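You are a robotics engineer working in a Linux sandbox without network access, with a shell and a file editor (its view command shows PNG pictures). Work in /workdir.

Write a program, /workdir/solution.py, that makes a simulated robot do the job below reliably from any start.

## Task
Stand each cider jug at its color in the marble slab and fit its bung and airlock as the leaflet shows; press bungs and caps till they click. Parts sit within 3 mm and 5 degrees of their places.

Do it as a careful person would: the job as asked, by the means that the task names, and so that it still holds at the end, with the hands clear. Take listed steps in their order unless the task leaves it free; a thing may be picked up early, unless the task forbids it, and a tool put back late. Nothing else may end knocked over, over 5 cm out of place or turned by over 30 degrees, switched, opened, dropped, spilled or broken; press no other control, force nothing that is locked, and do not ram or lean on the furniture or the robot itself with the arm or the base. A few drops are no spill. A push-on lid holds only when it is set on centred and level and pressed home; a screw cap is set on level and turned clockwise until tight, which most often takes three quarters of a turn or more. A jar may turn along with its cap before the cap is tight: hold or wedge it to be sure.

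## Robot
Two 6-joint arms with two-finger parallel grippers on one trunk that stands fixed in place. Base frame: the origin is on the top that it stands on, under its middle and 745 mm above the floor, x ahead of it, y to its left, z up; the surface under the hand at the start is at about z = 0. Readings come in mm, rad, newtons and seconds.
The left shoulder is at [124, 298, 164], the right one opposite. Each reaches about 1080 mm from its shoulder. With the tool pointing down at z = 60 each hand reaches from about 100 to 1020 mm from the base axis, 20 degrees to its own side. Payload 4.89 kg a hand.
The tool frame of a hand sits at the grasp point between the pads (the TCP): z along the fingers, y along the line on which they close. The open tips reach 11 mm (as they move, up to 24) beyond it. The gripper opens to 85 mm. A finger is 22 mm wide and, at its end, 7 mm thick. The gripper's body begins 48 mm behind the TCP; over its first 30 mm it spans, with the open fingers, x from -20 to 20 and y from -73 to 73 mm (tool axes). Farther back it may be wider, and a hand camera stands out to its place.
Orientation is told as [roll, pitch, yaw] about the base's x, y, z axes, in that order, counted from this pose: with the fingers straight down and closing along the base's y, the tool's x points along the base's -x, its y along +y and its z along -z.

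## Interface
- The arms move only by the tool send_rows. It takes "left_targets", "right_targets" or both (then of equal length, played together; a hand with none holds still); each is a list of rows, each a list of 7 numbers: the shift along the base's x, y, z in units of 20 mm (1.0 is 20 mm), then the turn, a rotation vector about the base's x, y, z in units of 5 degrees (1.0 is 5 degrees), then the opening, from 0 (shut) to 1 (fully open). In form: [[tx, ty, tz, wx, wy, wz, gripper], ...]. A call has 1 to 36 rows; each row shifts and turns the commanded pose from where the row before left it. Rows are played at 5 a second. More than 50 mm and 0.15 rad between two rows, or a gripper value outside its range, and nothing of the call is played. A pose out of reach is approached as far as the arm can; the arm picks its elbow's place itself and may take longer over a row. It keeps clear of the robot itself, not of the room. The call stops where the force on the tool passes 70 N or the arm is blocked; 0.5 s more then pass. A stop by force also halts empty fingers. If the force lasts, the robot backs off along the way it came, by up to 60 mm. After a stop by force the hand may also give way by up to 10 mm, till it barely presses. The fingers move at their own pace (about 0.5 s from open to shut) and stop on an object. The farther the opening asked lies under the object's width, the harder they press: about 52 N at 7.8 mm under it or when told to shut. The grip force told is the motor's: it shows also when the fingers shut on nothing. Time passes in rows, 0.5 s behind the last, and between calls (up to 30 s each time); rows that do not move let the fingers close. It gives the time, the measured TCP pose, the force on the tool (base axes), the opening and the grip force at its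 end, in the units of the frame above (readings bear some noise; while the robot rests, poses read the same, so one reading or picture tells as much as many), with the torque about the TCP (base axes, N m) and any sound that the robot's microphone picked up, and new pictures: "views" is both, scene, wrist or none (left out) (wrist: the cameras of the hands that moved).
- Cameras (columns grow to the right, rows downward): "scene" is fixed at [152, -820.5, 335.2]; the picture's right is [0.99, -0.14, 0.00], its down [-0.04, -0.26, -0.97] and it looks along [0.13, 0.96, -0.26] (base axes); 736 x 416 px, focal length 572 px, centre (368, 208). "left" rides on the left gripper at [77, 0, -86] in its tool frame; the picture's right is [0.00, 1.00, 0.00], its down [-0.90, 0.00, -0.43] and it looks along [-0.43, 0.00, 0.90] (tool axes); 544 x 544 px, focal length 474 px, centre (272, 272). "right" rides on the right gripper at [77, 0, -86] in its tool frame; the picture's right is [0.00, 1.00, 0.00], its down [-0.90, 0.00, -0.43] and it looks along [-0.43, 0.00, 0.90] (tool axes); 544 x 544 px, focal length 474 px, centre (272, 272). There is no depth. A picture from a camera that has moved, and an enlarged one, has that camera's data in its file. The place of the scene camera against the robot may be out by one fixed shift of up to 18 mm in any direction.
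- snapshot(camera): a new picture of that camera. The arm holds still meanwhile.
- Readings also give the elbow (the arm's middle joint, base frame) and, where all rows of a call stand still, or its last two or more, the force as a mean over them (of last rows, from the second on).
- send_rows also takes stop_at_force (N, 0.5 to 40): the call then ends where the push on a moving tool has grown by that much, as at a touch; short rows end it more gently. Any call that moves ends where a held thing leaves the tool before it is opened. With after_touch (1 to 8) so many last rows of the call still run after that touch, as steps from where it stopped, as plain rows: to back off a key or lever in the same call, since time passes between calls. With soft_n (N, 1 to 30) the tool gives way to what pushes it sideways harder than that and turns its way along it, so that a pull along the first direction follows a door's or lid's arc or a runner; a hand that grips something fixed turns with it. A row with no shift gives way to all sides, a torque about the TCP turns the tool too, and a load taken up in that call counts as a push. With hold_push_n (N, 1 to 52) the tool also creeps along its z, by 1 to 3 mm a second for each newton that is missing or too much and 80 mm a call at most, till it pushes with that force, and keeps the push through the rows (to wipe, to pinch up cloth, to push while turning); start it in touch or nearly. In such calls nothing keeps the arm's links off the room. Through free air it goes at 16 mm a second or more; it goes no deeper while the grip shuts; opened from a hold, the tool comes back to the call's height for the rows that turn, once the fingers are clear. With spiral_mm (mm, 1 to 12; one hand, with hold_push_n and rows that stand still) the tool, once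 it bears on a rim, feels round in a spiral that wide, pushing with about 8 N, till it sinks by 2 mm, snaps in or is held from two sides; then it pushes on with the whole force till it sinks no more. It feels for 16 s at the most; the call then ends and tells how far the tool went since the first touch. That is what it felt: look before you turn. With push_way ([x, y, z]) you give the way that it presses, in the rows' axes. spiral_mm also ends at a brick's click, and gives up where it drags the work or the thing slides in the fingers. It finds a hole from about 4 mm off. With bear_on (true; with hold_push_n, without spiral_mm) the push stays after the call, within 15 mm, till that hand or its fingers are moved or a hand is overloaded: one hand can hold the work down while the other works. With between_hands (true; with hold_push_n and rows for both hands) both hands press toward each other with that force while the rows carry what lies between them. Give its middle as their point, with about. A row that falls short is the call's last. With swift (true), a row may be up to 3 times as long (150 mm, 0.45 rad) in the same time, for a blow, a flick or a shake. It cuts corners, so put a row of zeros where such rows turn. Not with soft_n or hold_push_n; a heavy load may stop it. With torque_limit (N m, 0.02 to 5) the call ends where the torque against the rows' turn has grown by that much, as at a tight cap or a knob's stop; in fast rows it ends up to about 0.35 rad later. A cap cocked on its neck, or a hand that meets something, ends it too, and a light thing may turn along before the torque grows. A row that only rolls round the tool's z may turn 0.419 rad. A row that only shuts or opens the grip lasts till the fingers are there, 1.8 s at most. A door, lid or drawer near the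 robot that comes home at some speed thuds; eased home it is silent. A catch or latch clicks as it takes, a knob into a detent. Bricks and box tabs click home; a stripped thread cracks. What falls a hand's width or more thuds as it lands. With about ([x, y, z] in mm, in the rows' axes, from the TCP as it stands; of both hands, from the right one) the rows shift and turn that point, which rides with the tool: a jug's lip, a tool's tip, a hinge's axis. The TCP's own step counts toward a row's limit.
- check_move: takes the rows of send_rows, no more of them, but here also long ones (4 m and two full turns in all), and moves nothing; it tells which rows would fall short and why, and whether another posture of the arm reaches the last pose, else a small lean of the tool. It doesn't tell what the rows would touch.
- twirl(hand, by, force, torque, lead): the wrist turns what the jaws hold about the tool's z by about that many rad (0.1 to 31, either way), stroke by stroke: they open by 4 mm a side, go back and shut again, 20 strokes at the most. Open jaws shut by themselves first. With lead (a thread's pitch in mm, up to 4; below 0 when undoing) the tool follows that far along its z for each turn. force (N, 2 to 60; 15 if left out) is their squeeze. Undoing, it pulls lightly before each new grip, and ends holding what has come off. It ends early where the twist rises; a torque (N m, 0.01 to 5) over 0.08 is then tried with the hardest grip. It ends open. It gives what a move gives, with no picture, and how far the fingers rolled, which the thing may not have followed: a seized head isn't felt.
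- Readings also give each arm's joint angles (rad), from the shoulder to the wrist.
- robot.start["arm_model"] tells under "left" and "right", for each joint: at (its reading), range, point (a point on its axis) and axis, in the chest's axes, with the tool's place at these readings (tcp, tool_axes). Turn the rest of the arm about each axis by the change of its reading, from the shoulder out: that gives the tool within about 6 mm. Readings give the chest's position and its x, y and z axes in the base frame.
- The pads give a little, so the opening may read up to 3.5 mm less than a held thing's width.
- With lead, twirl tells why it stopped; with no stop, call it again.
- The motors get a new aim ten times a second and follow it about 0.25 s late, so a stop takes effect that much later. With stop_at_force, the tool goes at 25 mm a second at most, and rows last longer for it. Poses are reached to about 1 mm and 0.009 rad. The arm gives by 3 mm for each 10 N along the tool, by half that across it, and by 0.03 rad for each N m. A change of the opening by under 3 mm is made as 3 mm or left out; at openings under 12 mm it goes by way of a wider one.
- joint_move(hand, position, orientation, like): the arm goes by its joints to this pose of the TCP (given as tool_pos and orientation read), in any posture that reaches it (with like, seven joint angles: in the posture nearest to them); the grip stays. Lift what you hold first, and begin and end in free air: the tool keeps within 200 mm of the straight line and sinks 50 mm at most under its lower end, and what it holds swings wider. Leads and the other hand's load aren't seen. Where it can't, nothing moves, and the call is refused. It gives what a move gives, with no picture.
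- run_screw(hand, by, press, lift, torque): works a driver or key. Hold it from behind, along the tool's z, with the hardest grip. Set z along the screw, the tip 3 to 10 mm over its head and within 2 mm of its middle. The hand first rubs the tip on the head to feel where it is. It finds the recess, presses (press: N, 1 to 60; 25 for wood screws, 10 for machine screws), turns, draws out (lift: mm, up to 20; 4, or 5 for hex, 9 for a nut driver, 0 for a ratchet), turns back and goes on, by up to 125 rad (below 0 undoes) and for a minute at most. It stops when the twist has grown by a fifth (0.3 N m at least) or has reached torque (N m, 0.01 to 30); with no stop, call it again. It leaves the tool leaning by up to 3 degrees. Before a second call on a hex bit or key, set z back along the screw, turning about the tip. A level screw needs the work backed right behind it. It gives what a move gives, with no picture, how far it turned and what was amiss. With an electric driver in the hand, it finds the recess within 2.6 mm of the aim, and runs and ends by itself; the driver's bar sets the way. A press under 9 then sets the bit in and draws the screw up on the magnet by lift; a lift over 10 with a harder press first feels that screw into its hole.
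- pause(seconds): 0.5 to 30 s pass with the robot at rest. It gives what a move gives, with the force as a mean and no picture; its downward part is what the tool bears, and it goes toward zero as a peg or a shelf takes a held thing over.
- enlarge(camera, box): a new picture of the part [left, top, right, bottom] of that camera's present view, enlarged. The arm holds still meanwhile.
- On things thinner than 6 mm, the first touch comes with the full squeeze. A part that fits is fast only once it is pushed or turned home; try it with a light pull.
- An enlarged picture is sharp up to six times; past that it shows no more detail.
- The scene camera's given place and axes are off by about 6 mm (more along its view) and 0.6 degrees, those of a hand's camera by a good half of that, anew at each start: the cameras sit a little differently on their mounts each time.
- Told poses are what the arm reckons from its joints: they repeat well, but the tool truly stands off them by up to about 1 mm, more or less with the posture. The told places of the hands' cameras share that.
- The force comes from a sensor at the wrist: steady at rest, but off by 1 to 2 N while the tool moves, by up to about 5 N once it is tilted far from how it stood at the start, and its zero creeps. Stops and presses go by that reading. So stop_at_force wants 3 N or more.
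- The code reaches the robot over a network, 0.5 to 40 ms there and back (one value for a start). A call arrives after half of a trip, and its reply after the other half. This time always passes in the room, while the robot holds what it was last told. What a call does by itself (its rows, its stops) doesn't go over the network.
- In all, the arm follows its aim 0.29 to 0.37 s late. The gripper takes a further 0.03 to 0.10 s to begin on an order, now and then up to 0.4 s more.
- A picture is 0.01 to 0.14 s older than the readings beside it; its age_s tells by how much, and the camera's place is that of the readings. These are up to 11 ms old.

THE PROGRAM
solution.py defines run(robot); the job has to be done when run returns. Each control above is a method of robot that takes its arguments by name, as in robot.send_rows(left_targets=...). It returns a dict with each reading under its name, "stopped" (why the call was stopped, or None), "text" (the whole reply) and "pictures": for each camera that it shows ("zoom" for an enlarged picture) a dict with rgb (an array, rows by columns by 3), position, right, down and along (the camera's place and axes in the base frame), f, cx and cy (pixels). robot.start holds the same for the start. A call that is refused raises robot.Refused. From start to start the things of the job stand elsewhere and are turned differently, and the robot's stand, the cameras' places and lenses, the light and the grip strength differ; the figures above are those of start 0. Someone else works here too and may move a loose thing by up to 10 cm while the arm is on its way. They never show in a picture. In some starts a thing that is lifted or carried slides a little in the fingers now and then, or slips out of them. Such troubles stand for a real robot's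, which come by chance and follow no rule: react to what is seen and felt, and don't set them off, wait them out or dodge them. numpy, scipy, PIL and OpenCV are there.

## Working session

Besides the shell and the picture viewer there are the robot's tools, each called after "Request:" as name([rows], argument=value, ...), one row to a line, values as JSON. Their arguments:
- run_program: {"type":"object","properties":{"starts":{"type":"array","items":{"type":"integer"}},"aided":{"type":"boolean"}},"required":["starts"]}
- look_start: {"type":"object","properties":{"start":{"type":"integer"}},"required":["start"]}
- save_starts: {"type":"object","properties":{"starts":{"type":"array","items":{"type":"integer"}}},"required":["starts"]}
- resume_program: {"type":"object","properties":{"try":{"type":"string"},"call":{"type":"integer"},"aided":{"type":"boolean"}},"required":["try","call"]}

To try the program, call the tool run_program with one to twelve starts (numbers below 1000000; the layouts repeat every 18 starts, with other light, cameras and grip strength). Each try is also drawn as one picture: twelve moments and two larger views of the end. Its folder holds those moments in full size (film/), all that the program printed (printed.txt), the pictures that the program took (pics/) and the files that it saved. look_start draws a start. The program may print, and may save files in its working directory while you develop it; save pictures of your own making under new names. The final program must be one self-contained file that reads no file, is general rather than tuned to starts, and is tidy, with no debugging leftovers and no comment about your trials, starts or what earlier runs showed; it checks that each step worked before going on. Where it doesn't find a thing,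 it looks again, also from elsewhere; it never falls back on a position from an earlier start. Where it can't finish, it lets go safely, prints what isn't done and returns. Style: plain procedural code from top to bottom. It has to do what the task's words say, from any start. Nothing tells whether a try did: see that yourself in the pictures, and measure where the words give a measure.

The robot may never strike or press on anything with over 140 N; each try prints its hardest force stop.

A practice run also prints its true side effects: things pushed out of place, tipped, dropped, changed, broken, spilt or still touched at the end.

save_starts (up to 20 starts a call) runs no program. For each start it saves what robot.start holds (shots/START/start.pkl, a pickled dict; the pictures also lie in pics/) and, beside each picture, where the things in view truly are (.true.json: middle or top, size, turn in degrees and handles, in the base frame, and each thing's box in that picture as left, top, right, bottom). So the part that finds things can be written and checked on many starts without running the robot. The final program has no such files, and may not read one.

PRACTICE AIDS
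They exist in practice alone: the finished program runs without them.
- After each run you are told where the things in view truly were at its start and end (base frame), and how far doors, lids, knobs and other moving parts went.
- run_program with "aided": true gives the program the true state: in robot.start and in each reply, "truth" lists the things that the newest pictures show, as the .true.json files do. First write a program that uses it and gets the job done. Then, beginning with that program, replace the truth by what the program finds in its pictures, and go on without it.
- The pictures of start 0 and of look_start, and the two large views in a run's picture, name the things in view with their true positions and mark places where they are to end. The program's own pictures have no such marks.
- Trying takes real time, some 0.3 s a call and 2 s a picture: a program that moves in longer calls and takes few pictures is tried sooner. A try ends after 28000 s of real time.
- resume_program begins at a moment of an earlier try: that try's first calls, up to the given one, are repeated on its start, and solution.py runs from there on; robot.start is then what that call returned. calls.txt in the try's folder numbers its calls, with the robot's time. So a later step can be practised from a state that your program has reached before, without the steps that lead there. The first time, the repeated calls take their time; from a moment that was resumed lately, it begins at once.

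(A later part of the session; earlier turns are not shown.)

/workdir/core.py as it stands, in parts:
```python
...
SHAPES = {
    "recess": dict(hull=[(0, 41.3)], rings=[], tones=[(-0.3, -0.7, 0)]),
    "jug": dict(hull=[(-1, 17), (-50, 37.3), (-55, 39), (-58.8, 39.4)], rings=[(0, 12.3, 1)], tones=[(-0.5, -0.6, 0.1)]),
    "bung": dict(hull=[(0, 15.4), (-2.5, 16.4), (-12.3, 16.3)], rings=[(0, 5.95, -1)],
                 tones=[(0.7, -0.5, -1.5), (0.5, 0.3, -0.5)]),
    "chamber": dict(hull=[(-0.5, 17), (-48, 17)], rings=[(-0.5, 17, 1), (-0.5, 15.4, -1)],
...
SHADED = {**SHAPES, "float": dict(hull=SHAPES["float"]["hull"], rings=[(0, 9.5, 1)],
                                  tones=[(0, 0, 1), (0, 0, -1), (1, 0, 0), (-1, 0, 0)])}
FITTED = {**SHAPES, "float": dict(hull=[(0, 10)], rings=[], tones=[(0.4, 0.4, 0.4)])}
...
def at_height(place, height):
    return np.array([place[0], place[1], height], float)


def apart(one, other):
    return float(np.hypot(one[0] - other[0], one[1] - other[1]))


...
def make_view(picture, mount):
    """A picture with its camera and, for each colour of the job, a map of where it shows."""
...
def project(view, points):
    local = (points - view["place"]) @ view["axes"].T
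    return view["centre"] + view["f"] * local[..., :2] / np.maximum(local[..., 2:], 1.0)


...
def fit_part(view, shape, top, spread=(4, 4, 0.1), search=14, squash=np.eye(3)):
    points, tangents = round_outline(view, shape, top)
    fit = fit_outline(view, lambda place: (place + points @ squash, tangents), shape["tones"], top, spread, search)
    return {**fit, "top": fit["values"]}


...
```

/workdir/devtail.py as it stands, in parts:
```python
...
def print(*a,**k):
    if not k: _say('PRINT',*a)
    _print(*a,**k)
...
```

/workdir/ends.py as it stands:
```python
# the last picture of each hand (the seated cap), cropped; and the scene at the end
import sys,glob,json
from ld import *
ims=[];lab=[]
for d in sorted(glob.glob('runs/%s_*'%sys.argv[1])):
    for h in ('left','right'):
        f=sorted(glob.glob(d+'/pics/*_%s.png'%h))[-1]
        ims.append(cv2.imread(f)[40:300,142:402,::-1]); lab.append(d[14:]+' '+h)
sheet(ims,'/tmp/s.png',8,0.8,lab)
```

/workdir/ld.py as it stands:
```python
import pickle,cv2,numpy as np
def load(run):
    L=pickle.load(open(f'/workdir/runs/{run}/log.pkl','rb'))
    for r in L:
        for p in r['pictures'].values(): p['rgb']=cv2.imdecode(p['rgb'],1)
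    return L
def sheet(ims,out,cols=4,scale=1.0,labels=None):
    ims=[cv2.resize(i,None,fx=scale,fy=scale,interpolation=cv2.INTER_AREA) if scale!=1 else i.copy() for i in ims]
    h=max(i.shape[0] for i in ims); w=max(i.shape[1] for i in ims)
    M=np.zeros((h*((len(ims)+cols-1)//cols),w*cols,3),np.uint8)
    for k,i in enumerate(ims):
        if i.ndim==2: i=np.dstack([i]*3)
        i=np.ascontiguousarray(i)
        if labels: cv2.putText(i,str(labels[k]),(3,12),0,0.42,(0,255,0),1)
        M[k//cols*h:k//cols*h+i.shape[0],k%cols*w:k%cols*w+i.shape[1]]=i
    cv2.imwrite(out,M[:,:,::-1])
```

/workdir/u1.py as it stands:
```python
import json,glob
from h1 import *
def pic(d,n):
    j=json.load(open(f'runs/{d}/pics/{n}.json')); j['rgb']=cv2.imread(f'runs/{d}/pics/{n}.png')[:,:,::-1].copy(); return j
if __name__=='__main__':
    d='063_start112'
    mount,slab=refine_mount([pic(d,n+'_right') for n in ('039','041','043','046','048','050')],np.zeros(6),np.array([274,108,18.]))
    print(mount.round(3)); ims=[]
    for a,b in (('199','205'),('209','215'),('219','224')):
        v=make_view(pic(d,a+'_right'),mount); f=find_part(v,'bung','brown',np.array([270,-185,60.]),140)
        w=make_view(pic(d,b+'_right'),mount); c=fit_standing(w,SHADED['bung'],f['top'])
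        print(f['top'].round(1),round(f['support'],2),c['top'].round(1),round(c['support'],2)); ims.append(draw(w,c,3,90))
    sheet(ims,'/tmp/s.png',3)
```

```bash
cd /workdir; cat > ends3.py <<'EOF'
# floats in the last far picture before the cap goes on
import sys,glob
from u1 import *
ims=[];lab=[];out=[]
for d in sorted(glob.glob('runs/%s_*'%sys.argv[1])):
    for h,g in (('left','blue'),('right','brown')):
        F=[f.split('/')[-1][:-4] for f in sorted(glob.glob(d+'/pics/*_%s.png'%h))]
        P=[pic(d[5:],f) for f in F[-6:]]
        zs=[p['position'][2] for p in P]
        k=max(i for i,z in enumerate(zs) if z<385)      # the close look with the cap in hand
        w=P[k]
        dn=np.array(w['down']); al=np.array(w['along']); x=-0.9*dn-0.43*al; z=-0.43*dn+0.9*al
        tcp=np.array(w['position'])-77*x+86*z
        v=make_view(P[k-1],np.zeros(6))
        fits=[fit_part(v,SHAPES['chamber'],at_height(tcp,208+dz)+[dx,dy,0],(4,4,4)) for dz in(-8,0,8) for dx in(-5,0,5) for dy in(-5,0,5)]
        rim=max(fits,key=lambda f:f['support'])
        fl=max((fit_part(v,FITTED['float'],rim['top']+[dx,dy,-8]) for dx in(-2,2) for dy in(-2,2)),key=lambda f:f['support']); fl=fit_part(v,SHADED['float'],fl['top'],search=5)
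        out.append('%s%s %.1f(%.2f,%.2f)'%(d[14:],h[0],apart(fl['top'],rim['top']),fl['support'],rim['support']))
        p=project(v,rim['top']).astype(int); ims.append(cv2.resize(v['picture']['rgb'][p[1]-55:p[1]+55,p[0]-55:p[0]+55],None,fx=1.5,fy=1.5)); lab.append(d[14:]+' '+h)
print('  '.join(out)); sheet(ims,'/tmp/s3.png',8,1.0,lab)
EOF
rm -f /tmp/s3.png; python3 ends3.py 064; ls -la /tmp/s3.png
```

```text
112l 0.7(0.66,0.79)  112r 1.0(0.76,0.85)  122l 1.0(0.87,0.87)  122r 0.5(0.83,0.86)  123l 0.9(0.68,0.86)  123r 0.5(0.74,0.87)  124l 0.4(0.77,0.89)  124r 1.0(0.87,0.88)  125l 1.2(0.77,0.87)  125r 0.6(0.82,0.88)  126l 0.8(0.78,0.85)  126r 0.2(0.78,0.87)  127l 0.6(0.74,0.91)  127r 0.7(0.73,0.92)  128l 0.5(0.72,0.91)  128r 0.4(0.74,0.86)  129l 1.0(0.90,0.88)  129r 0.7(0.69,0.88)  130l 1.2(0.90,0.91)  130r 0.8(0.79,0.97)  131l 0.6(0.76,0.86)  131r 0.3(0.86,0.93)  132l 0.7(0.76,0.95)  132r 0.4(0.84,0.97)
-rw-r--r-- 1 agent agent 971345 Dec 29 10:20 /tmp/s3.png
```

View /tmp/s3.png

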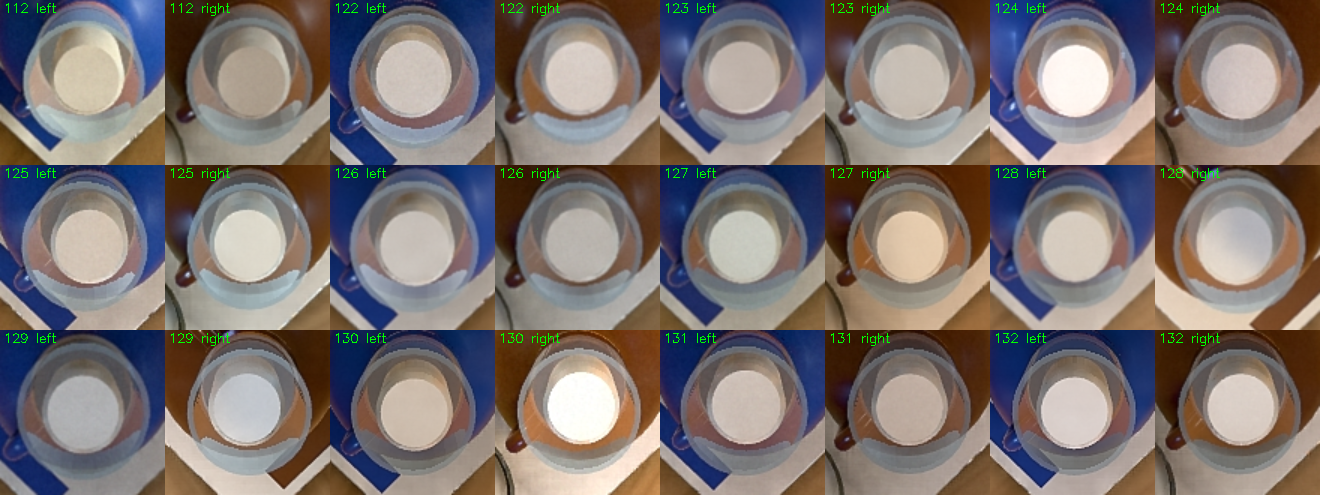

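Request:
run_program(starts=[133,134,135,136,137,138,139,140,141,142,143,144])

```text
start 133: the program ran to its end; ended at 514 s after 443 calls; force stops 0; side effects: none; picture: runs/065_start133/film.png
truly, at the start (base frame, mm): marble jug slab middle [279.0, 100.0, 9.0], turned -66.0 degrees; brown stoneware jug middle [370.0, -146.0, 83.0], turned -55.0 degrees; airlock chamber middle [270.0, -122.0, 55.0], turned -90.0 degrees; airlock float middle [370.0, -250.0, 31.0], turned -90.0 degrees; blue stoneware jug middle [368.0, 443.0, 83.0], turned -54.0 degrees; airlock chamber middle [267.0, 465.0, 55.0], turned -89.0 degrees; airlock float middle [369.0, 339.0, 31.0], turned -89.0 degrees; rubber bung middle [270.0, -185.0, 46.0], turned -90.0 degrees; airlock cap middle [275.0, -258.0, 18.0], turned -90.0 degrees; rubber bung middle [268.0, 402.0, 46.0], turned -89.0 degrees; airlock cap middle [274.0, 329.0, 18.0], turned -89.0 degrees; airlock leaflet middle [588.0, 3.0, 133.0], turned -97.0 degrees; brown jug board middle [325.0, -190.0, 24.0], turned -90.0 degrees; blue jug board middle [323.0, 398.0, 24.0], turned -89.0 degrees
truly, at the end (base frame, mm): marble jug slab middle [279.0, 100.0, 9.0], turned -66.0 degrees; brown stoneware jug middle [257.0, 151.0, 77.0], turned -65.0 degrees; airlock chamber middle [257.0, 152.0, 167.0], turned -66.0 degrees; blue stoneware jug middle [303.0, 50.0, 77.0], turned -67.0 degrees; airlock chamber middle [303.0, 51.0, 167.0], turned -65.0 degrees; rubber bung middle [257.0, 152.0, 146.0], turned -66.0 degrees; airlock cap middle [257.0, 152.0, 205.0], turned -66.0 degrees; rubber bung middle [303.0, 51.0, 146.0], turned -68.0 degrees; airlock cap middle [303.0, 51.0, 205.0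], turned -66.0 degrees; small green t-shirt middle [317.0, -476.0, 32.0], its own corners (two of the hem, then the upper outer ends) [[241.0, -481.0, 2.0], [311.0, -473.0, 1.0], [370.0, -570.0, 1.0], [264.0, -406.0, 1.0]], the middle of its top edge [409.0, -502.0, 2.0], 20% lying open; blue jug board middle [323.0, 399.0, 24.0], turned -89.0 degrees
left arm, place part float - it is no longer where it was seen
Both jugs stand in the slab with bungs and airlocks fitted.

start 134: the program ran to its end; ended at 512 s after 442 calls; force stops 0; side effects: none; picture: runs/065_start134/film.png
truly, at the start (base frame, mm): marble jug slab middle [297.0, 77.0, 9.0], turned -87.0 degrees; brown stoneware jug middle [370.0, -196.0, 83.0], turned -55.0 degrees; airlock chamber middle [270.0, -172.0, 55.0], turned -90.0 degrees; airlock float middle [370.0, -300.0, 31.0], turned -90.0 degrees; blue stoneware jug middle [364.0, 413.0, 83.0], turned -57.0 degrees; airlock float middle [359.0, 309.0, 31.0], turned -92.0 degrees; rubber bung middle [270.0, -235.0, 46.0], turned -90.0 degrees; airlock cap middle [275.0, -308.0, 18.0], turned -90.0 degrees; rubber bung middle [262.0, 377.0, 46.0], turned -92.0 degrees; airlock cap middle [264.0, 304.0, 18.0], turned -92.0 degrees; airlock leaflet middle [581.0, 76.0, 133.0], turned -100.0 degrees; brown jug board middle [325.0, -240.0, 24.0], turned -90.0 degrees; blue jug board middle [317.0, 370.0, 24.0], turned -92.0 degrees
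truly, at the end (base frame, mm): marble jug slab middle [298.0, 77.0, 9.0], turned -87.0 degrees; brown stoneware jug middle [296.0, 134.0, 77.0], turned -86.0 degrees; airlock chamber middle [297.0, 134.0, 167.0], turned -87.0 degrees; blue stoneware jug middle [301.0, 22.0, 77.0], turned -88.0 degrees; airlock chamber middle [301.0, 23.0, 167.0], turned -87.0 degrees; rubber bung middle [296.0, 134.0, 146.0], turned -88.0 degrees; airlock cap middle [297.0, 134.0, 205.0], turned -87.0 degrees; rubber bung middle [301.0, 23.0, 146.0], turned -89.0 degrees; airlock cap middle [301.0, 23.0, 205.0], turned -87.0 degrees; small green t-shirt middle [317.0, -526.0, 32.0], its own corners (two of the hem, then the upper outer ends) [[241.0, -531.0, 2.0], [311.0, -523.0, 1.0], [370.0, -620.0, 1.0], [264.0, -456.0, 1.0]], the middle of its top edge [409.0, -552.0, 2.0], 20% lying open; blue jug board middle [317.0, 371.0, 24.0], turned -92.0 degrees; brown jug board middle [325.0, -240.0, 24.0], turned -90.0 degrees
Both jugs stand in the slab with bungs and airlocks fitted.

start 135: the program ran to its end; ended at 526 s after 430 calls; force stops 0; side effects: none; picture: runs/065_start135/film.png
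truly, at the start (base frame, mm): marble jug slab middle [337.0, 189.0, 9.0], turned -94.0 degrees; brown stoneware jug middle [368.0, -47.0, 83.0], turned -55.0 degrees; airlock chamber middle [267.0, -23.0, 55.0], turned -90.0 degrees; airlock float middle [367.0, -151.0, 31.0], turned -90.0 degrees; blue stoneware jug middle [363.0, 535.0, 83.0], turned -50.0 degrees; airlock float middle [372.0, 431.0, 31.0], turned -85.0 degrees; rubber bung middle [267.0, -86.0, 46.0], turned -90.0 degrees; airlock cap middle [272.0, -159.0, 18.0], turned -90.0 degrees; rubber bung middle [267.0, 486.0, 46.0], turned -85.0 degrees; airlock cap middle [278.0, 414.0, 18.0], turned -85.0 degrees; airlock leaflet middle [591.0, 203.0, 133.0], turned -81.0 degrees; brown jug board middle [322.0, -91.0, 24.0], turned -90.0 degrees
truly, at the end (base frame, mm): marble jug slab middle [337.0, 189.0, 9.0], turned -94.0 degrees; brown stoneware jug middle [341.0, 244.0, 77.0], turned -92.0 degrees; airlock chamber middle [341.0, 245.0, 167.0], turned -94.0 degrees; airlock float middle [341.0, 245.0, 182.0], turned -95.0 degrees; blue stoneware jug middle [331.0, 132.0, 77.0], turned -93.0 degrees; airlock chamber middle [332.0, 133.0, 168.0], turned -95.0 degrees; airlock float middle [332.0, 133.0, 182.0], turned -94.0 degrees; rubber bung middle [341.0, 245.0, 146.0], turned -94.0 degrees; airlock cap middle [342.0, 245.0, 205.0], turned -94.0 degrees; rubber bung middle [331.0, 133.0, 147.0], turned -91.0 degrees; airlock cap middle [332.0, 133.0, 206.0], turned -94.0 degrees; blue jug board middle [322.0, 486.0, 24.0], turned -85.0 degrees; small green t-shirt middle [317.0, -376.0, 32.0], its own corners (two of the hem, then the upper outer ends) [[241.0, -381.0, 2.0], [311.0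, -373.0, 1.0], [370.0, -470.0, 1.0], [264.0, -306.0, 1.0]], the middle of its top edge [409.0, -402.0, 2.0], 20% lying open
Both jugs stand in the slab with bungs and airlocks fitted.

start 136: the program ran to its end; ended at 500 s after 432 calls; force stops 0; side effects: none; picture: runs/065_start136/film.png
truly, at the start (base frame, mm): marble jug slab middle [330.0, 99.0, 9.0], turned -92.0 degrees; brown stoneware jug middle [376.0, -147.0, 83.0], turned -58.0 degrees; airlock chamber middle [277.0, -119.0, 55.0], turned -93.0 degrees; airlock float middle [371.0, -251.0, 31.0], turned -93.0 degrees; blue stoneware jug middle [367.0, 453.0, 83.0], turned -61.0 degrees; airlock float middle [356.0, 349.0, 31.0], turned -96.0 degrees; rubber bung middle [274.0, -182.0, 46.0], turned -93.0 degrees; airlock cap middle [276.0, -255.0, 18.0], turned -93.0 degrees; airlock cap middle [260.0, 351.0, 18.0], turned -96.0 degrees; airlock leaflet middle [589.0, 124.0, 133.0], turned -98.0 degrees; brown jug board middle [329.0, -190.0, 24.0], turned -93.0 degrees
truly, at the end (base frame, mm): marble jug slab middle [330.0, 99.0, 9.0], turned -92.0 degrees; brown stoneware jug middle [332.0, 154.0, 77.0], turned -92.0 degrees; airlock chamber middle [333.0, 155.0, 167.0], turned -91.0 degrees; blue stoneware jug middle [329.0, 42.0, 77.0], turned -93.0 degrees; airlock chamber middle [329.0, 43.0, 167.0], turned -91.0 degrees; rubber bung middle [332.0, 155.0, 146.0], turned -92.0 degrees; airlock cap middle [333.0, 155.0, 205.0], turned -91.0 degrees; rubber bung middle [329.0, 43.0, 146.0], turned -95.0 degrees; airlock cap middle [329.0, 43.0, 205.0], turned -92.0 degrees; small green t-shirt middle [317.0, -476.0, 32.0], its own corners (two of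 the hem, then the upper outer ends) [[241.0, -481.0, 2.0], [311.0, -473.0, 1.0], [370.0, -570.0, 1.0], [264.0, -406.0, 1.0]], the middle of its top edge [409.0, -502.0, 2.0], 20% lying open; blue jug board middle [317.0, 414.0, 24.0], turned -96.0 degrees
Both jugs stand in the slab with bungs and airlocks fitted.

start 137: the program ran to its end; ended at 539 s after 441 calls; force stops 0; side effects: none; picture: runs/065_start137/film.png
truly, at the start (base frame, mm): marble jug slab middle [273.0, 88.0, 9.0], turned -88.0 degrees; brown stoneware jug middle [366.0, -141.0, 83.0], turned -52.0 degrees; airlock chamber middle [264.0, -122.0, 55.0], turned -87.0 degrees; blue stoneware jug middle [380.0, 453.0, 83.0], turned -59.0 degrees; airlock chamber middle [282.0, 483.0, 55.0], turned -94.0 degrees; airlock float middle [373.0, 349.0, 31.0], turned -94.0 degrees; rubber bung middle [267.0, -185.0, 46.0], turned -87.0 degrees; rubber bung middle [278.0, 420.0, 46.0], turned -94.0 degrees; airlock cap middle [278.0, 347.0, 18.0], turned -94.0 degrees; airlock leaflet middle [601.0, 162.0, 133.0], turned -95.0 degrees; brown jug board middle [322.0, -188.0, 24.0], turned -87.0 degrees
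truly, at the end (base frame, mm): marble jug slab middle [273.0, 88.0, 9.0], turned -88.0 degrees; brown stoneware jug middle [273.0, 142.0, 77.0], turned -88.0 degrees; airlock chamber middle [273.0, 144.0, 167.0], turned -88.0 degrees; airlock float middle [274.0, 144.0, 182.0], turned -88.0 degrees; blue stoneware jug middle [274.0, 32.0, 77.0], turned -90.0 degrees; airlock chamber middle [275.0, 32.0, 167.0], turned -88.0 degrees; airlock float middle [275.0, 33.0, 182.0], turned -88.0 degrees; rubber bung middle [273.0, 143.0, 146.0], turned -89.0 degrees; airlock cap middle [273.0, 144.0, 205.0], turned -88.0 degrees; rubber bung middle [274.0, 33.0, 146.0], turned -91.0 degrees; airlock cap middle [275.0, 32.0, 205.0], turned -88.0 degrees; small green t-shirt middle [317.0, -476.0, 32.0], its own corners (two of the hem, then the upper outer ends) [[241.0, -481.0, 2.0], [311.0, -473.0, 1.0], [370.0, -570.0, 1.0], [264.0, -406.0, 1.0]], the middle of its top edge [409.0, -502.0, 2.0], 20% lying open; blue jug board middle [332.0, 411.0, 24.0], turned -94.0 degrees
Both jugs stand in the slab with bungs and airlocks fitted.

start 138: the program ran to its end; ended at 534 s after 442 calls; force stops 0; side effects: none; picture: runs/065_start138/film.png
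truly, at the start (base frame, mm): marble jug slab middle [293.0, 94.0, 9.0], turned -106.0 degrees; brown stoneware jug middle [370.0, -146.0, 83.0], turned -55.0 degrees; airlock chamber middle [270.0, -122.0, 55.0], turned -90.0 degrees; airlock float middle [370.0, -250.0, 31.0], turned -90.0 degrees; blue stoneware jug middle [367.0, 439.0, 83.0], turned -66.0 degrees; airlock float middle [347.0, 337.0, 31.0], turned -101.0 degrees; rubber bung middle [270.0, -185.0, 46.0], turned -90.0 degrees; airlock cap middle [275.0, -258.0, 18.0], turned -90.0 degrees; airlock cap middle [252.0, 347.0, 18.0], turned -101.0 degrees; airlock leaflet middle [611.0, 120.0, 133.0], turned -91.0 degrees; brown jug board middle [325.0, -190.0, 24.0], turned -90.0 degrees
truly, at the end (base frame, mm): marble jug slab middle [293.0, 94.0, 9.0], turned -106.0 degrees; brown stoneware jug middle [309.0, 146.0, 77.0], turned -105.0 degrees; airlock chamber middle [309.0, 147.0, 167.0], turned -106.0 degrees; blue stoneware jug middle [277.0, 40.0, 77.0], turned -105.0 degrees; airlock chamber middle [277.0, 41.0, 167.0], turned -106.0 degrees; rubber bung middle [309.0, 147.0, 146.0], turned -105.0 degrees; airlock cap middle [309.0, 147.0, 205.0], turned -107.0 degrees; rubber bung middle [277.0, 41.0, 146.0], turned -107.0 degrees; airlock cap middle [277.0, 41.0, 205.0], turned -107.0 degrees; small green t-shirt middle [317.0, -476.0, 32.0], its own corners (two of the hem, then the upper outer ends) [[241.0, -481.0, 2.0], [311.0, -473.0, 1.0], [370.0, -570.0, 1.0], [264.0, -406.0, 1.0]], the middle of its top edge [409.0, -502.0, 2.0], 20% lying open; blue jug board middle [314.0, 404.0, 24.0], turned -101.0 degrees
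left arm, place part float - it is no longer where it was seen
Both jugs stand in the slab with bungs and airlocks fitted.

start 139: the program ran to its end; ended at 499 s after 430 calls; force stops 0; side effects: none; picture: runs/065_start139/film.png
truly, at the start (base frame, mm): marble jug slab middle [305.0, 110.0, 9.0], turned -83.0 degrees; brown stoneware jug middle [351.0, -135.0, 83.0], turned -48.0 degrees; airlock chamber middle [248.0, -125.0, 55.0], turned -83.0 degrees; airlock float middle [364.0, -239.0, 31.0], turned -83.0 degrees; blue stoneware jug middle [364.0, 468.0, 83.0], turned -55.0 degrees; airlock chamber middle [264.0, 493.0, 55.0], turned -90.0 degrees; airlock float middle [363.0, 364.0, 31.0], turned -90.0 degrees; rubber bung middle [256.0, -187.0, 46.0], turned -83.0 degrees; airlock cap middle [271.0, -259.0, 18.0], turned -83.0 degrees; rubber bung middle [263.0, 430.0, 46.0], turned -90.0 degrees; airlock cap middle [268.0, 357.0, 18.0], turned -90.0 degrees; airlock leaflet middle [616.0, 140.0, 133.0], turned -92.0 degrees; blue jug board middle [318.0, 424.0, 24.0], turned -90.0 degrees; brown jug board middle [312.0, -185.0, 24.0], turned -83.0 degrees
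truly, at the end (base frame, mm): marble jug slab middle [305.0, 110.0, 9.0], turned -83.0 degrees; brown stoneware jug middle [297.0, 165.0, 77.0], turned -82.0 degrees; airlock chamber middle [297.0, 166.0, 167.0], turned -82.0 degrees; airlock float middle [298.0, 165.0, 182.0], turned -83.0 degrees; blue stoneware jug middle [312.0, 54.0, 77.0], turned -83.0 degrees; airlock chamber middle [312.0, 55.0, 167.0], turned -83.0 degrees; airlock float middle [312.0, 55.0, 182.0], turned -83.0 degrees; airlock cap middle [298.0, 166.0, 205.0], turned -83.0 degrees; rubber bung middle [312.0, 55.0, 146.0], turned -85.0 degrees; airlock cap middle [312.0, 55.0, 206.0], turned -83.0 degrees; small green t-shirt middle [317.0, -476.0, 32.0], its own corners (two of the hem, then the upper outer ends) [[241.0, -481.0, 2.0], [311.0, -473.0, 1.0], [370.0, -570.0, 1.0], [264.0, -406.0, 1.0]], the middle of its top edge [409.0, -502.0, 2.0], 20% lying open
Both jugs stand in the slab with bungs and airlocks fitted.

start 140: the program ran to its end; ended at 518 s after 441 calls; force stops 0; side effects: none; picture: runs/065_start140/film.png
truly, at the start (base frame, mm): marble jug slab middle [301.0, 43.0, 9.0], turned -115.0 degrees; brown stoneware jug middle [370.0, -196.0, 83.0], turned -55.0 degrees; airlock chamber middle [270.0, -172.0, 55.0], turned -90.0 degrees; airlock float middle [370.0, -300.0, 31.0], turned -90.0 degrees; blue stoneware jug middle [373.0, 383.0, 83.0], turned -54.0 degrees; airlock chamber middle [273.0, 405.0, 55.0], turned -89.0 degrees; airlock float middle [375.0, 278.0, 31.0], turned -89.0 degrees; rubber bung middle [270.0, -235.0, 46.0], turned -90.0 degrees; airlock cap middle [275.0, -308.0, 18.0], turned -90.0 degrees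; rubber bung middle [274.0, 342.0, 46.0], turned -89.0 degrees; airlock cap middle [280.0, 269.0, 18.0], turned -89.0 degrees; airlock leaflet middle [597.0, -5.0, 133.0], turned -91.0 degrees; brown jug board middle [325.0, -240.0, 24.0], turned -90.0 degrees; uncapped bottle middle [800.0, -450.0, 230.0], turned 0.0 degrees; blue jug board middle [329.0, 338.0, 24.0], turned -89.0 degrees
truly, at the end (base frame, mm): marble jug slab middle [301.0, 43.0, 9.0], turned -115.0 degrees; brown stoneware jug middle [324.0, 93.0, 77.0], turned -114.0 degrees; airlock chamber middle [325.0, 94.0, 167.0], turned -115.0 degrees; airlock float middle [325.0, 96.0, 182.0], turned -115.0 degrees; blue stoneware jug middle [278.0, -10.0, 77.0], turned -116.0 degrees; rubber bung middle [325.0, 94.0, 146.0], turned -115.0 degrees; airlock cap middle [325.0, 94.0, 205.0], turned -114.0 degrees; airlock cap middle [279.0, -10.0, 205.0], turned -115.0 degrees; small green t-shirt middle [317.0, -526.0, 32.0], its own corners (two of the hem, then the upper outer ends) [[241.0, -531.0, 2.0], [311.0, -523.0, 1.0], [370.0, -620.0, 1.0], [264.0, -456.0, 1.0]], the middle of its top edge [409.0, -552.0, 2.0], 20% lying open; blue jug board middle [329.0, 338.0, 24.0], turned -89.0 degrees; brown jug board middle [325.0, -240.0, 24.0], turned -90.0 degrees
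left arm, place part float - it is no longer where it was seen
Both jugs stand in the slab with bungs and airlocks fitted.

start 141: the program ran to its end; ended at 506 s after 433 calls; force stops 0; side effects: none; picture: runs/065_start141/film.png
truly, at the start (base frame, mm): marble jug slab middle [268.0, 108.0, 9.0], turned -65.0 degrees; brown stoneware jug middle [370.0, -146.0, 83.0], turned -55.0 degrees; airlock chamber middle [270.0, -122.0, 55.0], turned -90.0 degrees; airlock float middle [370.0, -250.0, 31.0], turned -90.0 degrees; blue stoneware jug middle [374.0, 438.0, 83.0], turned -61.0 degrees; airlock float middle [364.0, 334.0, 31.0], turned -96.0 degrees; rubber bung middle [270.0, -185.0, 46.0], turned -90.0 degrees; airlock cap middle [275.0, -258.0, 18.0], turned -90.0 degrees; rubber bung middle [270.0, 408.0, 46.0], turned -96.0 degrees; airlock cap middle [268.0, 335.0, 18.0], turned -96.0 degrees; airlock leaflet middle [576.0, 8.0, 133.0], turned -98.0 degrees; brown jug board middle [325.0, -190.0, 24.0], turned -90.0 degrees
truly, at the end (base frame, mm): marble jug slab middle [268.0, 108.0, 9.0], turned -65.0 degrees; brown stoneware jug middle [246.0, 158.0, 77.0], turned -64.0 degrees; airlock chamber middle [246.0, 159.0, 167.0], turned -65.0 degrees; blue stoneware jug middle [293.0, 58.0, 77.0], turned -66.0 degrees; airlock chamber middle [293.0, 58.0, 167.0], turned -65.0 degrees; rubber bung middle [245.0, 159.0, 146.0], turned -65.0 degrees; airlock cap middle [246.0, 159.0, 205.0], turned -65.0 degrees; rubber bung middle [293.0, 58.0, 146.0], turned -68.0 degrees; airlock cap middle [293.0, 58.0, 205.0], turned -65.0 degrees; small green t-shirt middle [317.0, -476.0, 32.0], its own corners (two of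 the hem, then the upper outer ends) [[241.0, -481.0, 2.0], [311.0, -473.0, 1.0], [370.0, -570.0, 1.0], [264.0, -406.0, 1.0]], the middle of its top edge [409.0, -502.0, 2.0], 20% lying open; blue jug board middle [325.0, 398.0, 24.0], turned -96.0 degrees
Both jugs stand in the slab with bungs and airlocks fitted.

start 142: the program ran to its end; ended at 504 s after 433 calls; force stops 0; side effects: none; picture: runs/065_start142/film.png
truly, at the start (base frame, mm): marble jug slab middle [336.0, 52.0, 9.0], turned -58.0 degrees; brown stoneware jug middle [371.0, -198.0, 83.0], turned -59.0 degrees; airlock chamber middle [273.0, -167.0, 55.0], turned -94.0 degrees; blue stoneware jug middle [363.0, 384.0, 83.0], turned -63.0 degrees; airlock chamber middle [266.0, 421.0, 55.0], turned -98.0 degrees; airlock float middle [349.0, 281.0, 31.0], turned -98.0 degrees; rubber bung middle [269.0, -230.0, 46.0], turned -94.0 degrees; rubber bung middle [258.0, 358.0, 46.0], turned -98.0 degrees; airlock cap middle [253.0, 285.0, 18.0], turned -98.0 degrees; blue jug board middle [312.0, 346.0, 24.0], turned -98.0 degrees; airlock leaflet middle [590.0, 71.0, 133.0], turned -94.0 degrees; brown jug board middle [323.0, -239.0, 24.0], turned -94.0 degrees; uncapped bottle middle [800.0, -450.0, 230.0], turned 0.0 degrees
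truly, at the end (base frame, mm): marble jug slab middle [336.0, 52.0, 9.0], turned -58.0 degrees; brown stoneware jug middle [308.0, 98.0, 77.0], turned -57.0 degrees; airlock chamber middle [308.0, 99.0, 168.0], turned -58.0 degrees; airlock float middle [309.0, 100.0, 182.0], turned -58.0 degrees; blue stoneware jug middle [367.0, 5.0, 77.0], turned -56.0 degrees; airlock chamber middle [367.0, 5.0, 167.0], turned -58.0 degrees; airlock float middle [368.0, 4.0, 182.0], turned -46.0 degrees; rubber bung middle [307.0, 99.0, 147.0], turned -54.0 degrees; airlock cap middle [308.0, 99.0, 206.0], turned -57.0 degrees; rubber bung middle [367.0, 5.0, 146.0], turned -58.0 degrees; airlock cap middle [367.0, 5.0, 205.0], turned -58.0 degrees; small green t-shirt middle [318.0, -526.0, 32.0], its own corners (two of the hem, then the upper outer ends) [[241.0, -531.0, 2.0], [311.0, -523.0, 1.0], [370.0, -620.0, 1.0], [264.0, -456.0, 1.0]], the middle of its top edge [409.0, -551.0, 2.0], 20% lying open; blue jug board middle [312.0, 346.0, 24.0], turned -98.0 degrees; brown jug board middle [323.0, -239.0, 24.0], turned -94.0 degrees
Both jugs stand in the slab with bungs and airlocks fitted.

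start 143: the program ran to its end; ended at 530 s after 444 calls; force stops 0; side effects: none; picture: runs/065_start143/film.png
truly, at the start (base frame, mm): marble jug slab middle [271.0, 129.0, 9.0], turned -71.0 degrees; brown stoneware jug middle [367.0, -138.0, 83.0], turned -53.0 degrees; airlock chamber middle [266.0, -118.0, 55.0], turned -88.0 degrees; blue stoneware jug middle [371.0, 454.0, 83.0], turned -55.0 degrees; airlock chamber middle [270.0, 478.0, 55.0], turned -90.0 degrees; airlock float middle [370.0, 350.0, 31.0], turned -90.0 degrees; rubber bung middle [269.0, -181.0, 46.0], turned -88.0 degrees; rubber bung middle [270.0, 415.0, 46.0], turned -90.0 degrees; airlock cap middle [275.0, 342.0, 18.0], turned -90.0 degrees; airlock leaflet middle [605.0, 95.0, 133.0], turned -87.0 degrees; brown jug board middle [324.0, -184.0, 24.0], turned -88.0 degrees
truly, at the end (base frame, mm): marble jug slab middle [271.0, 129.0, 9.0], turned -71.0 degrees; brown stoneware jug middle [253.0, 181.0, 77.0], turned -71.0 degrees; airlock chamber middle [253.0, 182.0, 167.0], turned -71.0 degrees; airlock float middle [253.0, 182.0, 182.0], turned -71.0 degrees; blue stoneware jug middle [290.0, 76.0, 77.0], turned -73.0 degrees; airlock chamber middle [290.0, 77.0, 167.0], turned -72.0 degrees; airlock float middle [291.0, 76.0, 182.0], turned -73.0 degrees; airlock cap middle [254.0, 182.0, 205.0], turned -71.0 degrees; airlock cap middle [290.0, 76.0, 205.0], turned -72.0 degrees; small green t-shirt middle [317.0, -476.0, 32.0], its own corners (two of the hem, then the upper outer ends) [[241.0, -481.0, 2.0], [311.0, -473.0, 1.0], [370.0, -570.0, 1.0], [264.0, -406.0, 1.0]], the middle of its top edge [409.0, -502.0, 2.0], 20% lying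 open; blue jug board middle [325.0, 410.0, 24.0], turned -90.0 degrees
right arm, place part cap - it is no longer where it was seen
Both jugs stand in the slab with bungs and airlocks fitted.

start 144: the program ran to its end; ended at 508 s after 427 calls; force stops 0; side effects: none; picture: runs/065_start144/film.png
truly, at the start (base frame, mm): marble jug slab middle [269.0, 53.0, 9.0], turned -85.0 degrees; brown stoneware jug middle [370.0, -196.0, 83.0], turned -55.0 degrees; airlock chamber middle [270.0, -172.0, 55.0], turned -90.0 degrees; airlock float middle [370.0, -300.0, 31.0], turned -90.0 degrees; blue stoneware jug middle [367.0, 395.0, 83.0], turned -50.0 degrees; airlock chamber middle [265.0, 410.0, 55.0], turned -85.0 degrees; airlock float middle [375.0, 291.0, 31.0], turned -85.0 degrees; rubber bung middle [270.0, -235.0, 46.0], turned -90.0 degrees; airlock cap middle [275.0, -308.0, 18.0], turned -90.0 degrees; rubber bung middle [270.0, 348.0, 46.0], turned -85.0 degrees; airlock cap middle [281.0, 275.0, 18.0], turned -85.0 degrees; airlock leaflet middle [608.0, 93.0, 133.0], turned -86.0 degrees; brown jug board middle [325.0, -240.0, 24.0], turned -90.0 degrees; blue jug board middle [326.0, 347.0, 24.0], turned -85.0 degrees; uncapped bottle middle [800.0, -450.0, 230.0], turned 0.0 degrees
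truly, at the end (base frame, mm): marble jug slab middle [269.0, 53.0, 9.0], turned -85.0 degrees; brown stoneware jug middle [264.0, 106.0, 77.0], turned -84.0 degrees; blue stoneware jug middle [274.0, -4.0, 77.0], turned -86.0 degrees; airlock cap middle [264.0, 107.0, 205.0], turned -85.0 degrees; rubber bung middle [274.0, -3.0, 147.0], turned -88.0 degrees; airlock cap middle [274.0, -4.0, 206.0], turned -85.0 degrees; small green t-shirt middle [317.0, -526.0, 32.0], its own corners (two of the hem, then the upper outer ends) [[241.0, -531.0, 2.0], [311.0, -523.0, 1.0], [370.0, -620.0, 1.0], [264.0, -456.0, 1.0]], the middle of its top edge [409.0, -552.0, 2.0], 20% lying open; blue jug board middle [326.0, 347.0, 24.0], turned -85.0 degrees; brown jug board middle [325.0, -240.0, 24.0], turned -90.0 degrees
Both jugs stand in the slab with bungs and airlocks fitted.
```

```bash
cd /workdir
python3 ends3.py 065; python3 ends.py 065; ls runs/065_start133; sed -n 1,3p runs/065_start133/calls.txt; cat runs/065_start133/printed.txt | head
```

```text
133l 1.2(0.73,0.86)  133r 0.9(0.81,0.87)  134l 0.8(0.75,0.80)  134r 0.8(0.83,0.85)  135l 1.2(0.76,0.87)  135r 0.4(0.78,0.87)  136l 0.4(0.73,0.93)  136r 1.0(0.69,0.94)  137l 0.6(0.69,0.87)  137r 0.6(0.69,0.94)  138l 0.2(0.81,0.87)  138r 0.2(0.77,0.84)  139l 0.3(0.84,0.93)  139r 0.8(0.75,0.94)  140l 0.6(0.77,0.90)  140r 0.2(0.77,0.93)  141l 0.9(0.77,0.84)  141r 0.7(0.83,0.86)  142l 1.0(0.73,0.88)  142r 1.2(0.83,0.92)  143l 0.8(0.76,0.84)  143r 0.4(0.75,0.88)  144l 0.8(0.81,0.86)  144r 0.8(0.88,0.92)
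calls.txt
film
film.png
pics
printed.txt
solution.py
1 0.8 s send_rows
2 2.2 s send_rows
3 3.2 s send_rows
left arm, place part float - it is no longer where it was seen
Both jugs stand in the slab with bungs and airlocks fitted.
```

View /tmp/s3.png

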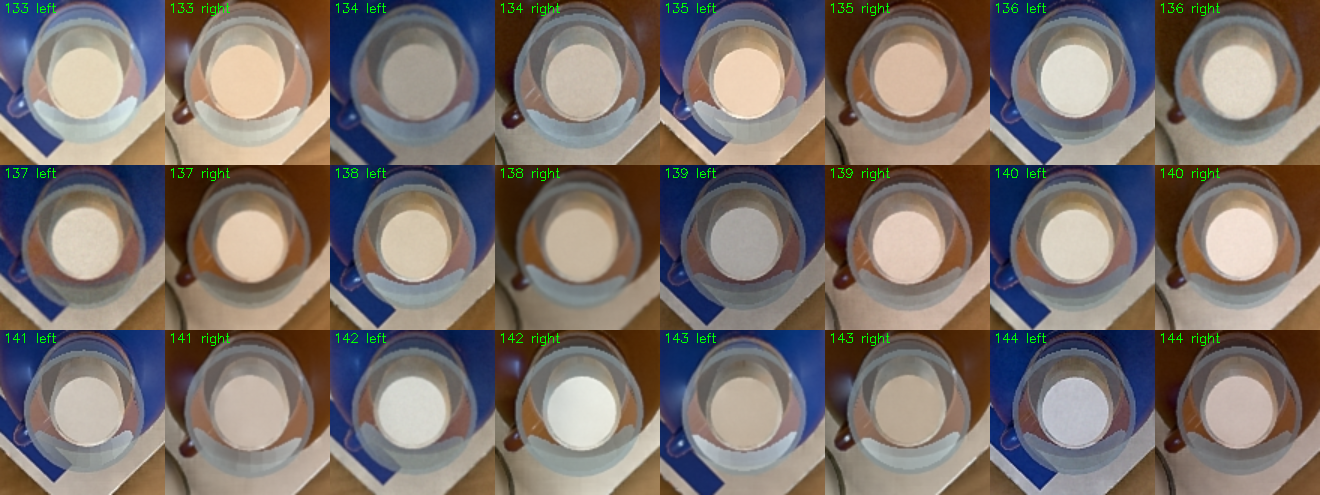

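View /tmp/s.png

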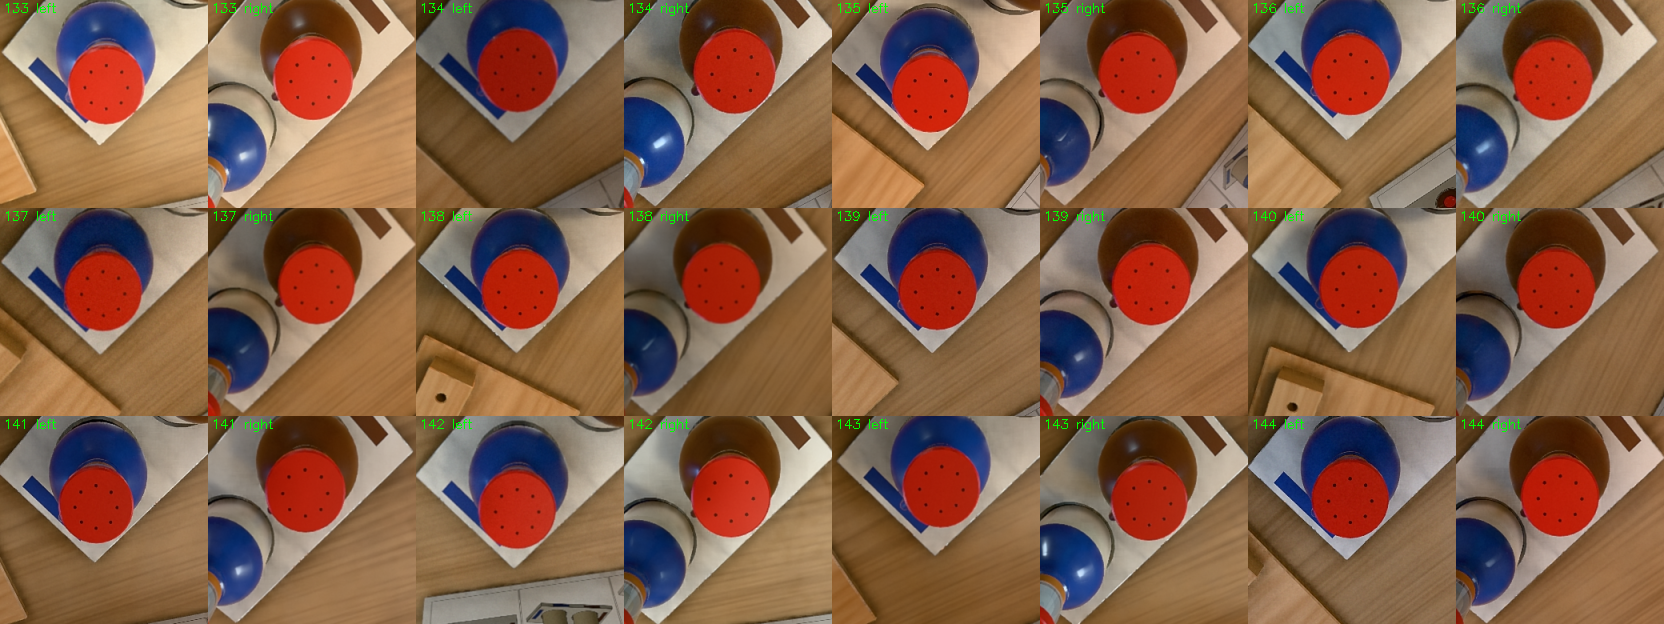

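```bash
cd /workdir; cat > rt.py <<'EOF'
# the far, close and second far picture round a retry
import sys,glob
from u1 import *
ims=[];lab=[]
for d,h in (('065_start133','left'),('065_start138','left'),('065_start140','left'),('065_start143','right')):
    F=[f.split('/')[-1][:-4] for f in sorted(glob.glob('runs/'+d+'/pics/*_%s.png'%h))]
    P=[json.load(open(f'runs/{d}/pics/{f}.json')) for f in F]
    low=[i for i,p in enumerate(P) if p['position'][2]<200]
    # two low looks with nothing held between them
    for a,b in zip(low,low[1:]):
        if b-a<=3 and abs(P[a]['position'][2]-P[b]['position'][2])<12 and a>8 and all(abs(p['position'][1]-P[a]['position'][1])<190 for p in P[a:b]):
            print(d,[(F[i],np.round(P[i]['position']).tolist()) for i in range(a-1,b+1)])
            for i in (a-1,a,a+1,b):
                ims.append(pic(d,F[i])['rgb']); lab.append(d[9:]+' '+F[i])
sheet(ims,'/tmp/s4.png',4,0.5,lab)
EOF
python3 rt.py
```

```text
065_start133 [('324_left', [295.0, 338.0, 406.0]), ('329_left', [317.0, 393.0, 169.0]), ('333_left', [295.0, 339.0, 406.0]), ('336_left', [301.0, 396.0, 406.0]), ('342_left', [322.0, 450.0, 169.0])]
065_start138 [('323_left', [268.0, 335.0, 406.0]), ('328_left', [303.0, 399.0, 169.0]), ('333_left', [269.0, 335.0, 406.0]), ('336_left', [232.0, 400.0, 406.0]), ('341_left', [233.0, 416.0, 169.0])]
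065_start140 [('322_left', [299.0, 276.0, 407.0]), ('327_left', [320.0, 329.0, 170.0]), ('332_left', [299.0, 276.0, 406.0]), ('335_left', [298.0, 342.0, 407.0]), ('340_left', [318.0, 395.0, 170.0])]
065_start143 [('441_right', [199.0, -253.0, 407.0]), ('446_right', [221.0, -202.0, 145.0]), ('451_right', [200.0, -253.0, 407.0]), ('454_right', [277.0, -243.0, 407.0]), ('459_right', [299.0, -191.0, 145.0])]
```

View /tmp/s4.png

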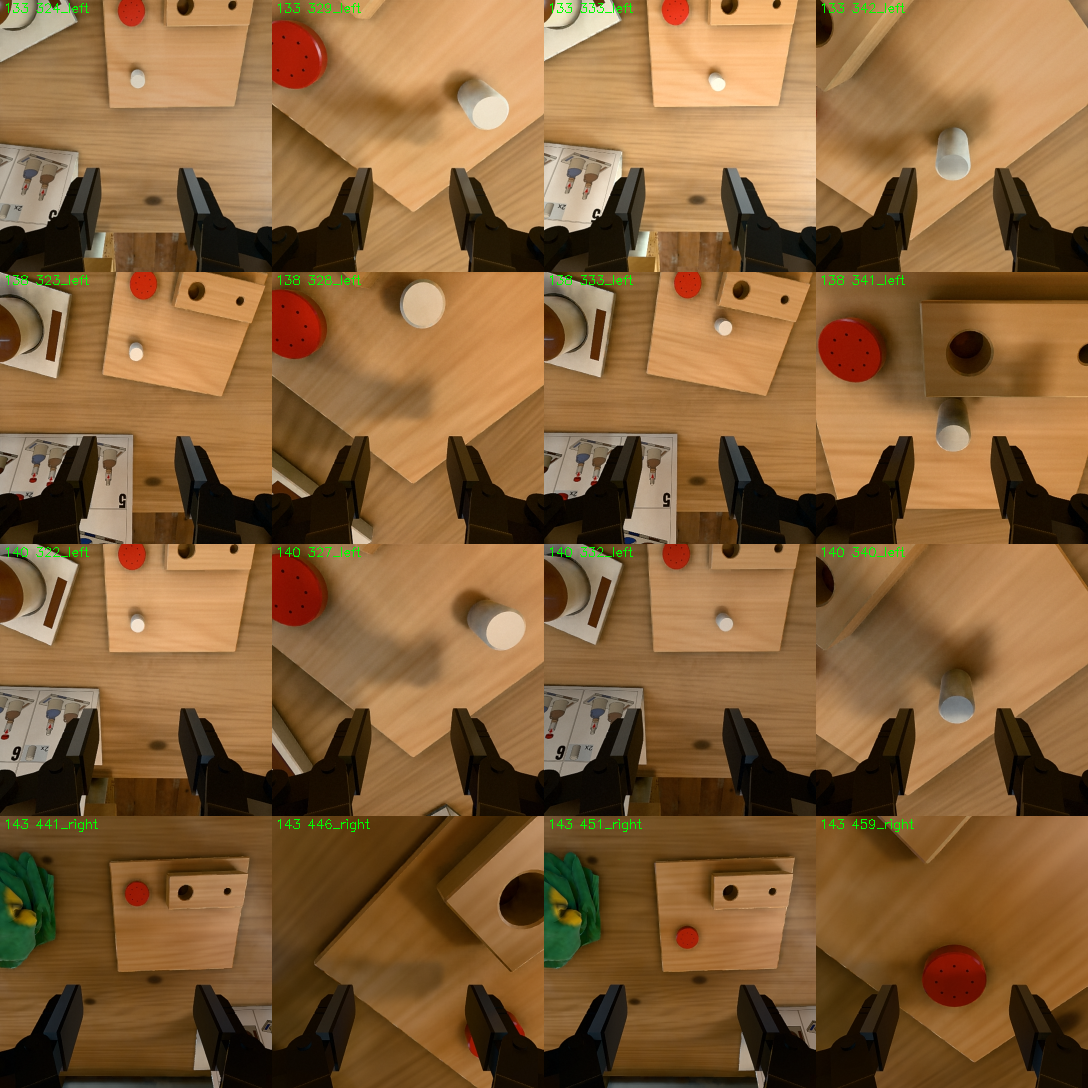

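```bash
cd /workdir; sed -i "s/for d,h in (.*/for d,h in (('064_start129','left'),('064_start129','right')):/" rt.py; python3 rt.py
cmp solution.py runs/065_start144/solution.py && cmp solution.py runs/064_start122/solution.py && echo "same as tried"
grep -nE "open\(|pickle|truth|imread|imwrite|import " solution.py; python3 -m py_compile solution.py && echo compiles
```

```text
064_start129 [('358_right', [297.0, -297.0, 406.0]), ('363_right', [315.0, -247.0, 169.0]), ('368_right', [296.0, -298.0, 407.0]), ('371_right', [318.0, -238.0, 406.0]), ('376_right', [336.0, -188.0, 170.0])]
same as tried
7:from types import SimpleNamespace
9:import cv2
10:import numpy as np
11:from scipy.optimize import least_squares
12:from scipy.spatial.transform import Rotation
compiles
```

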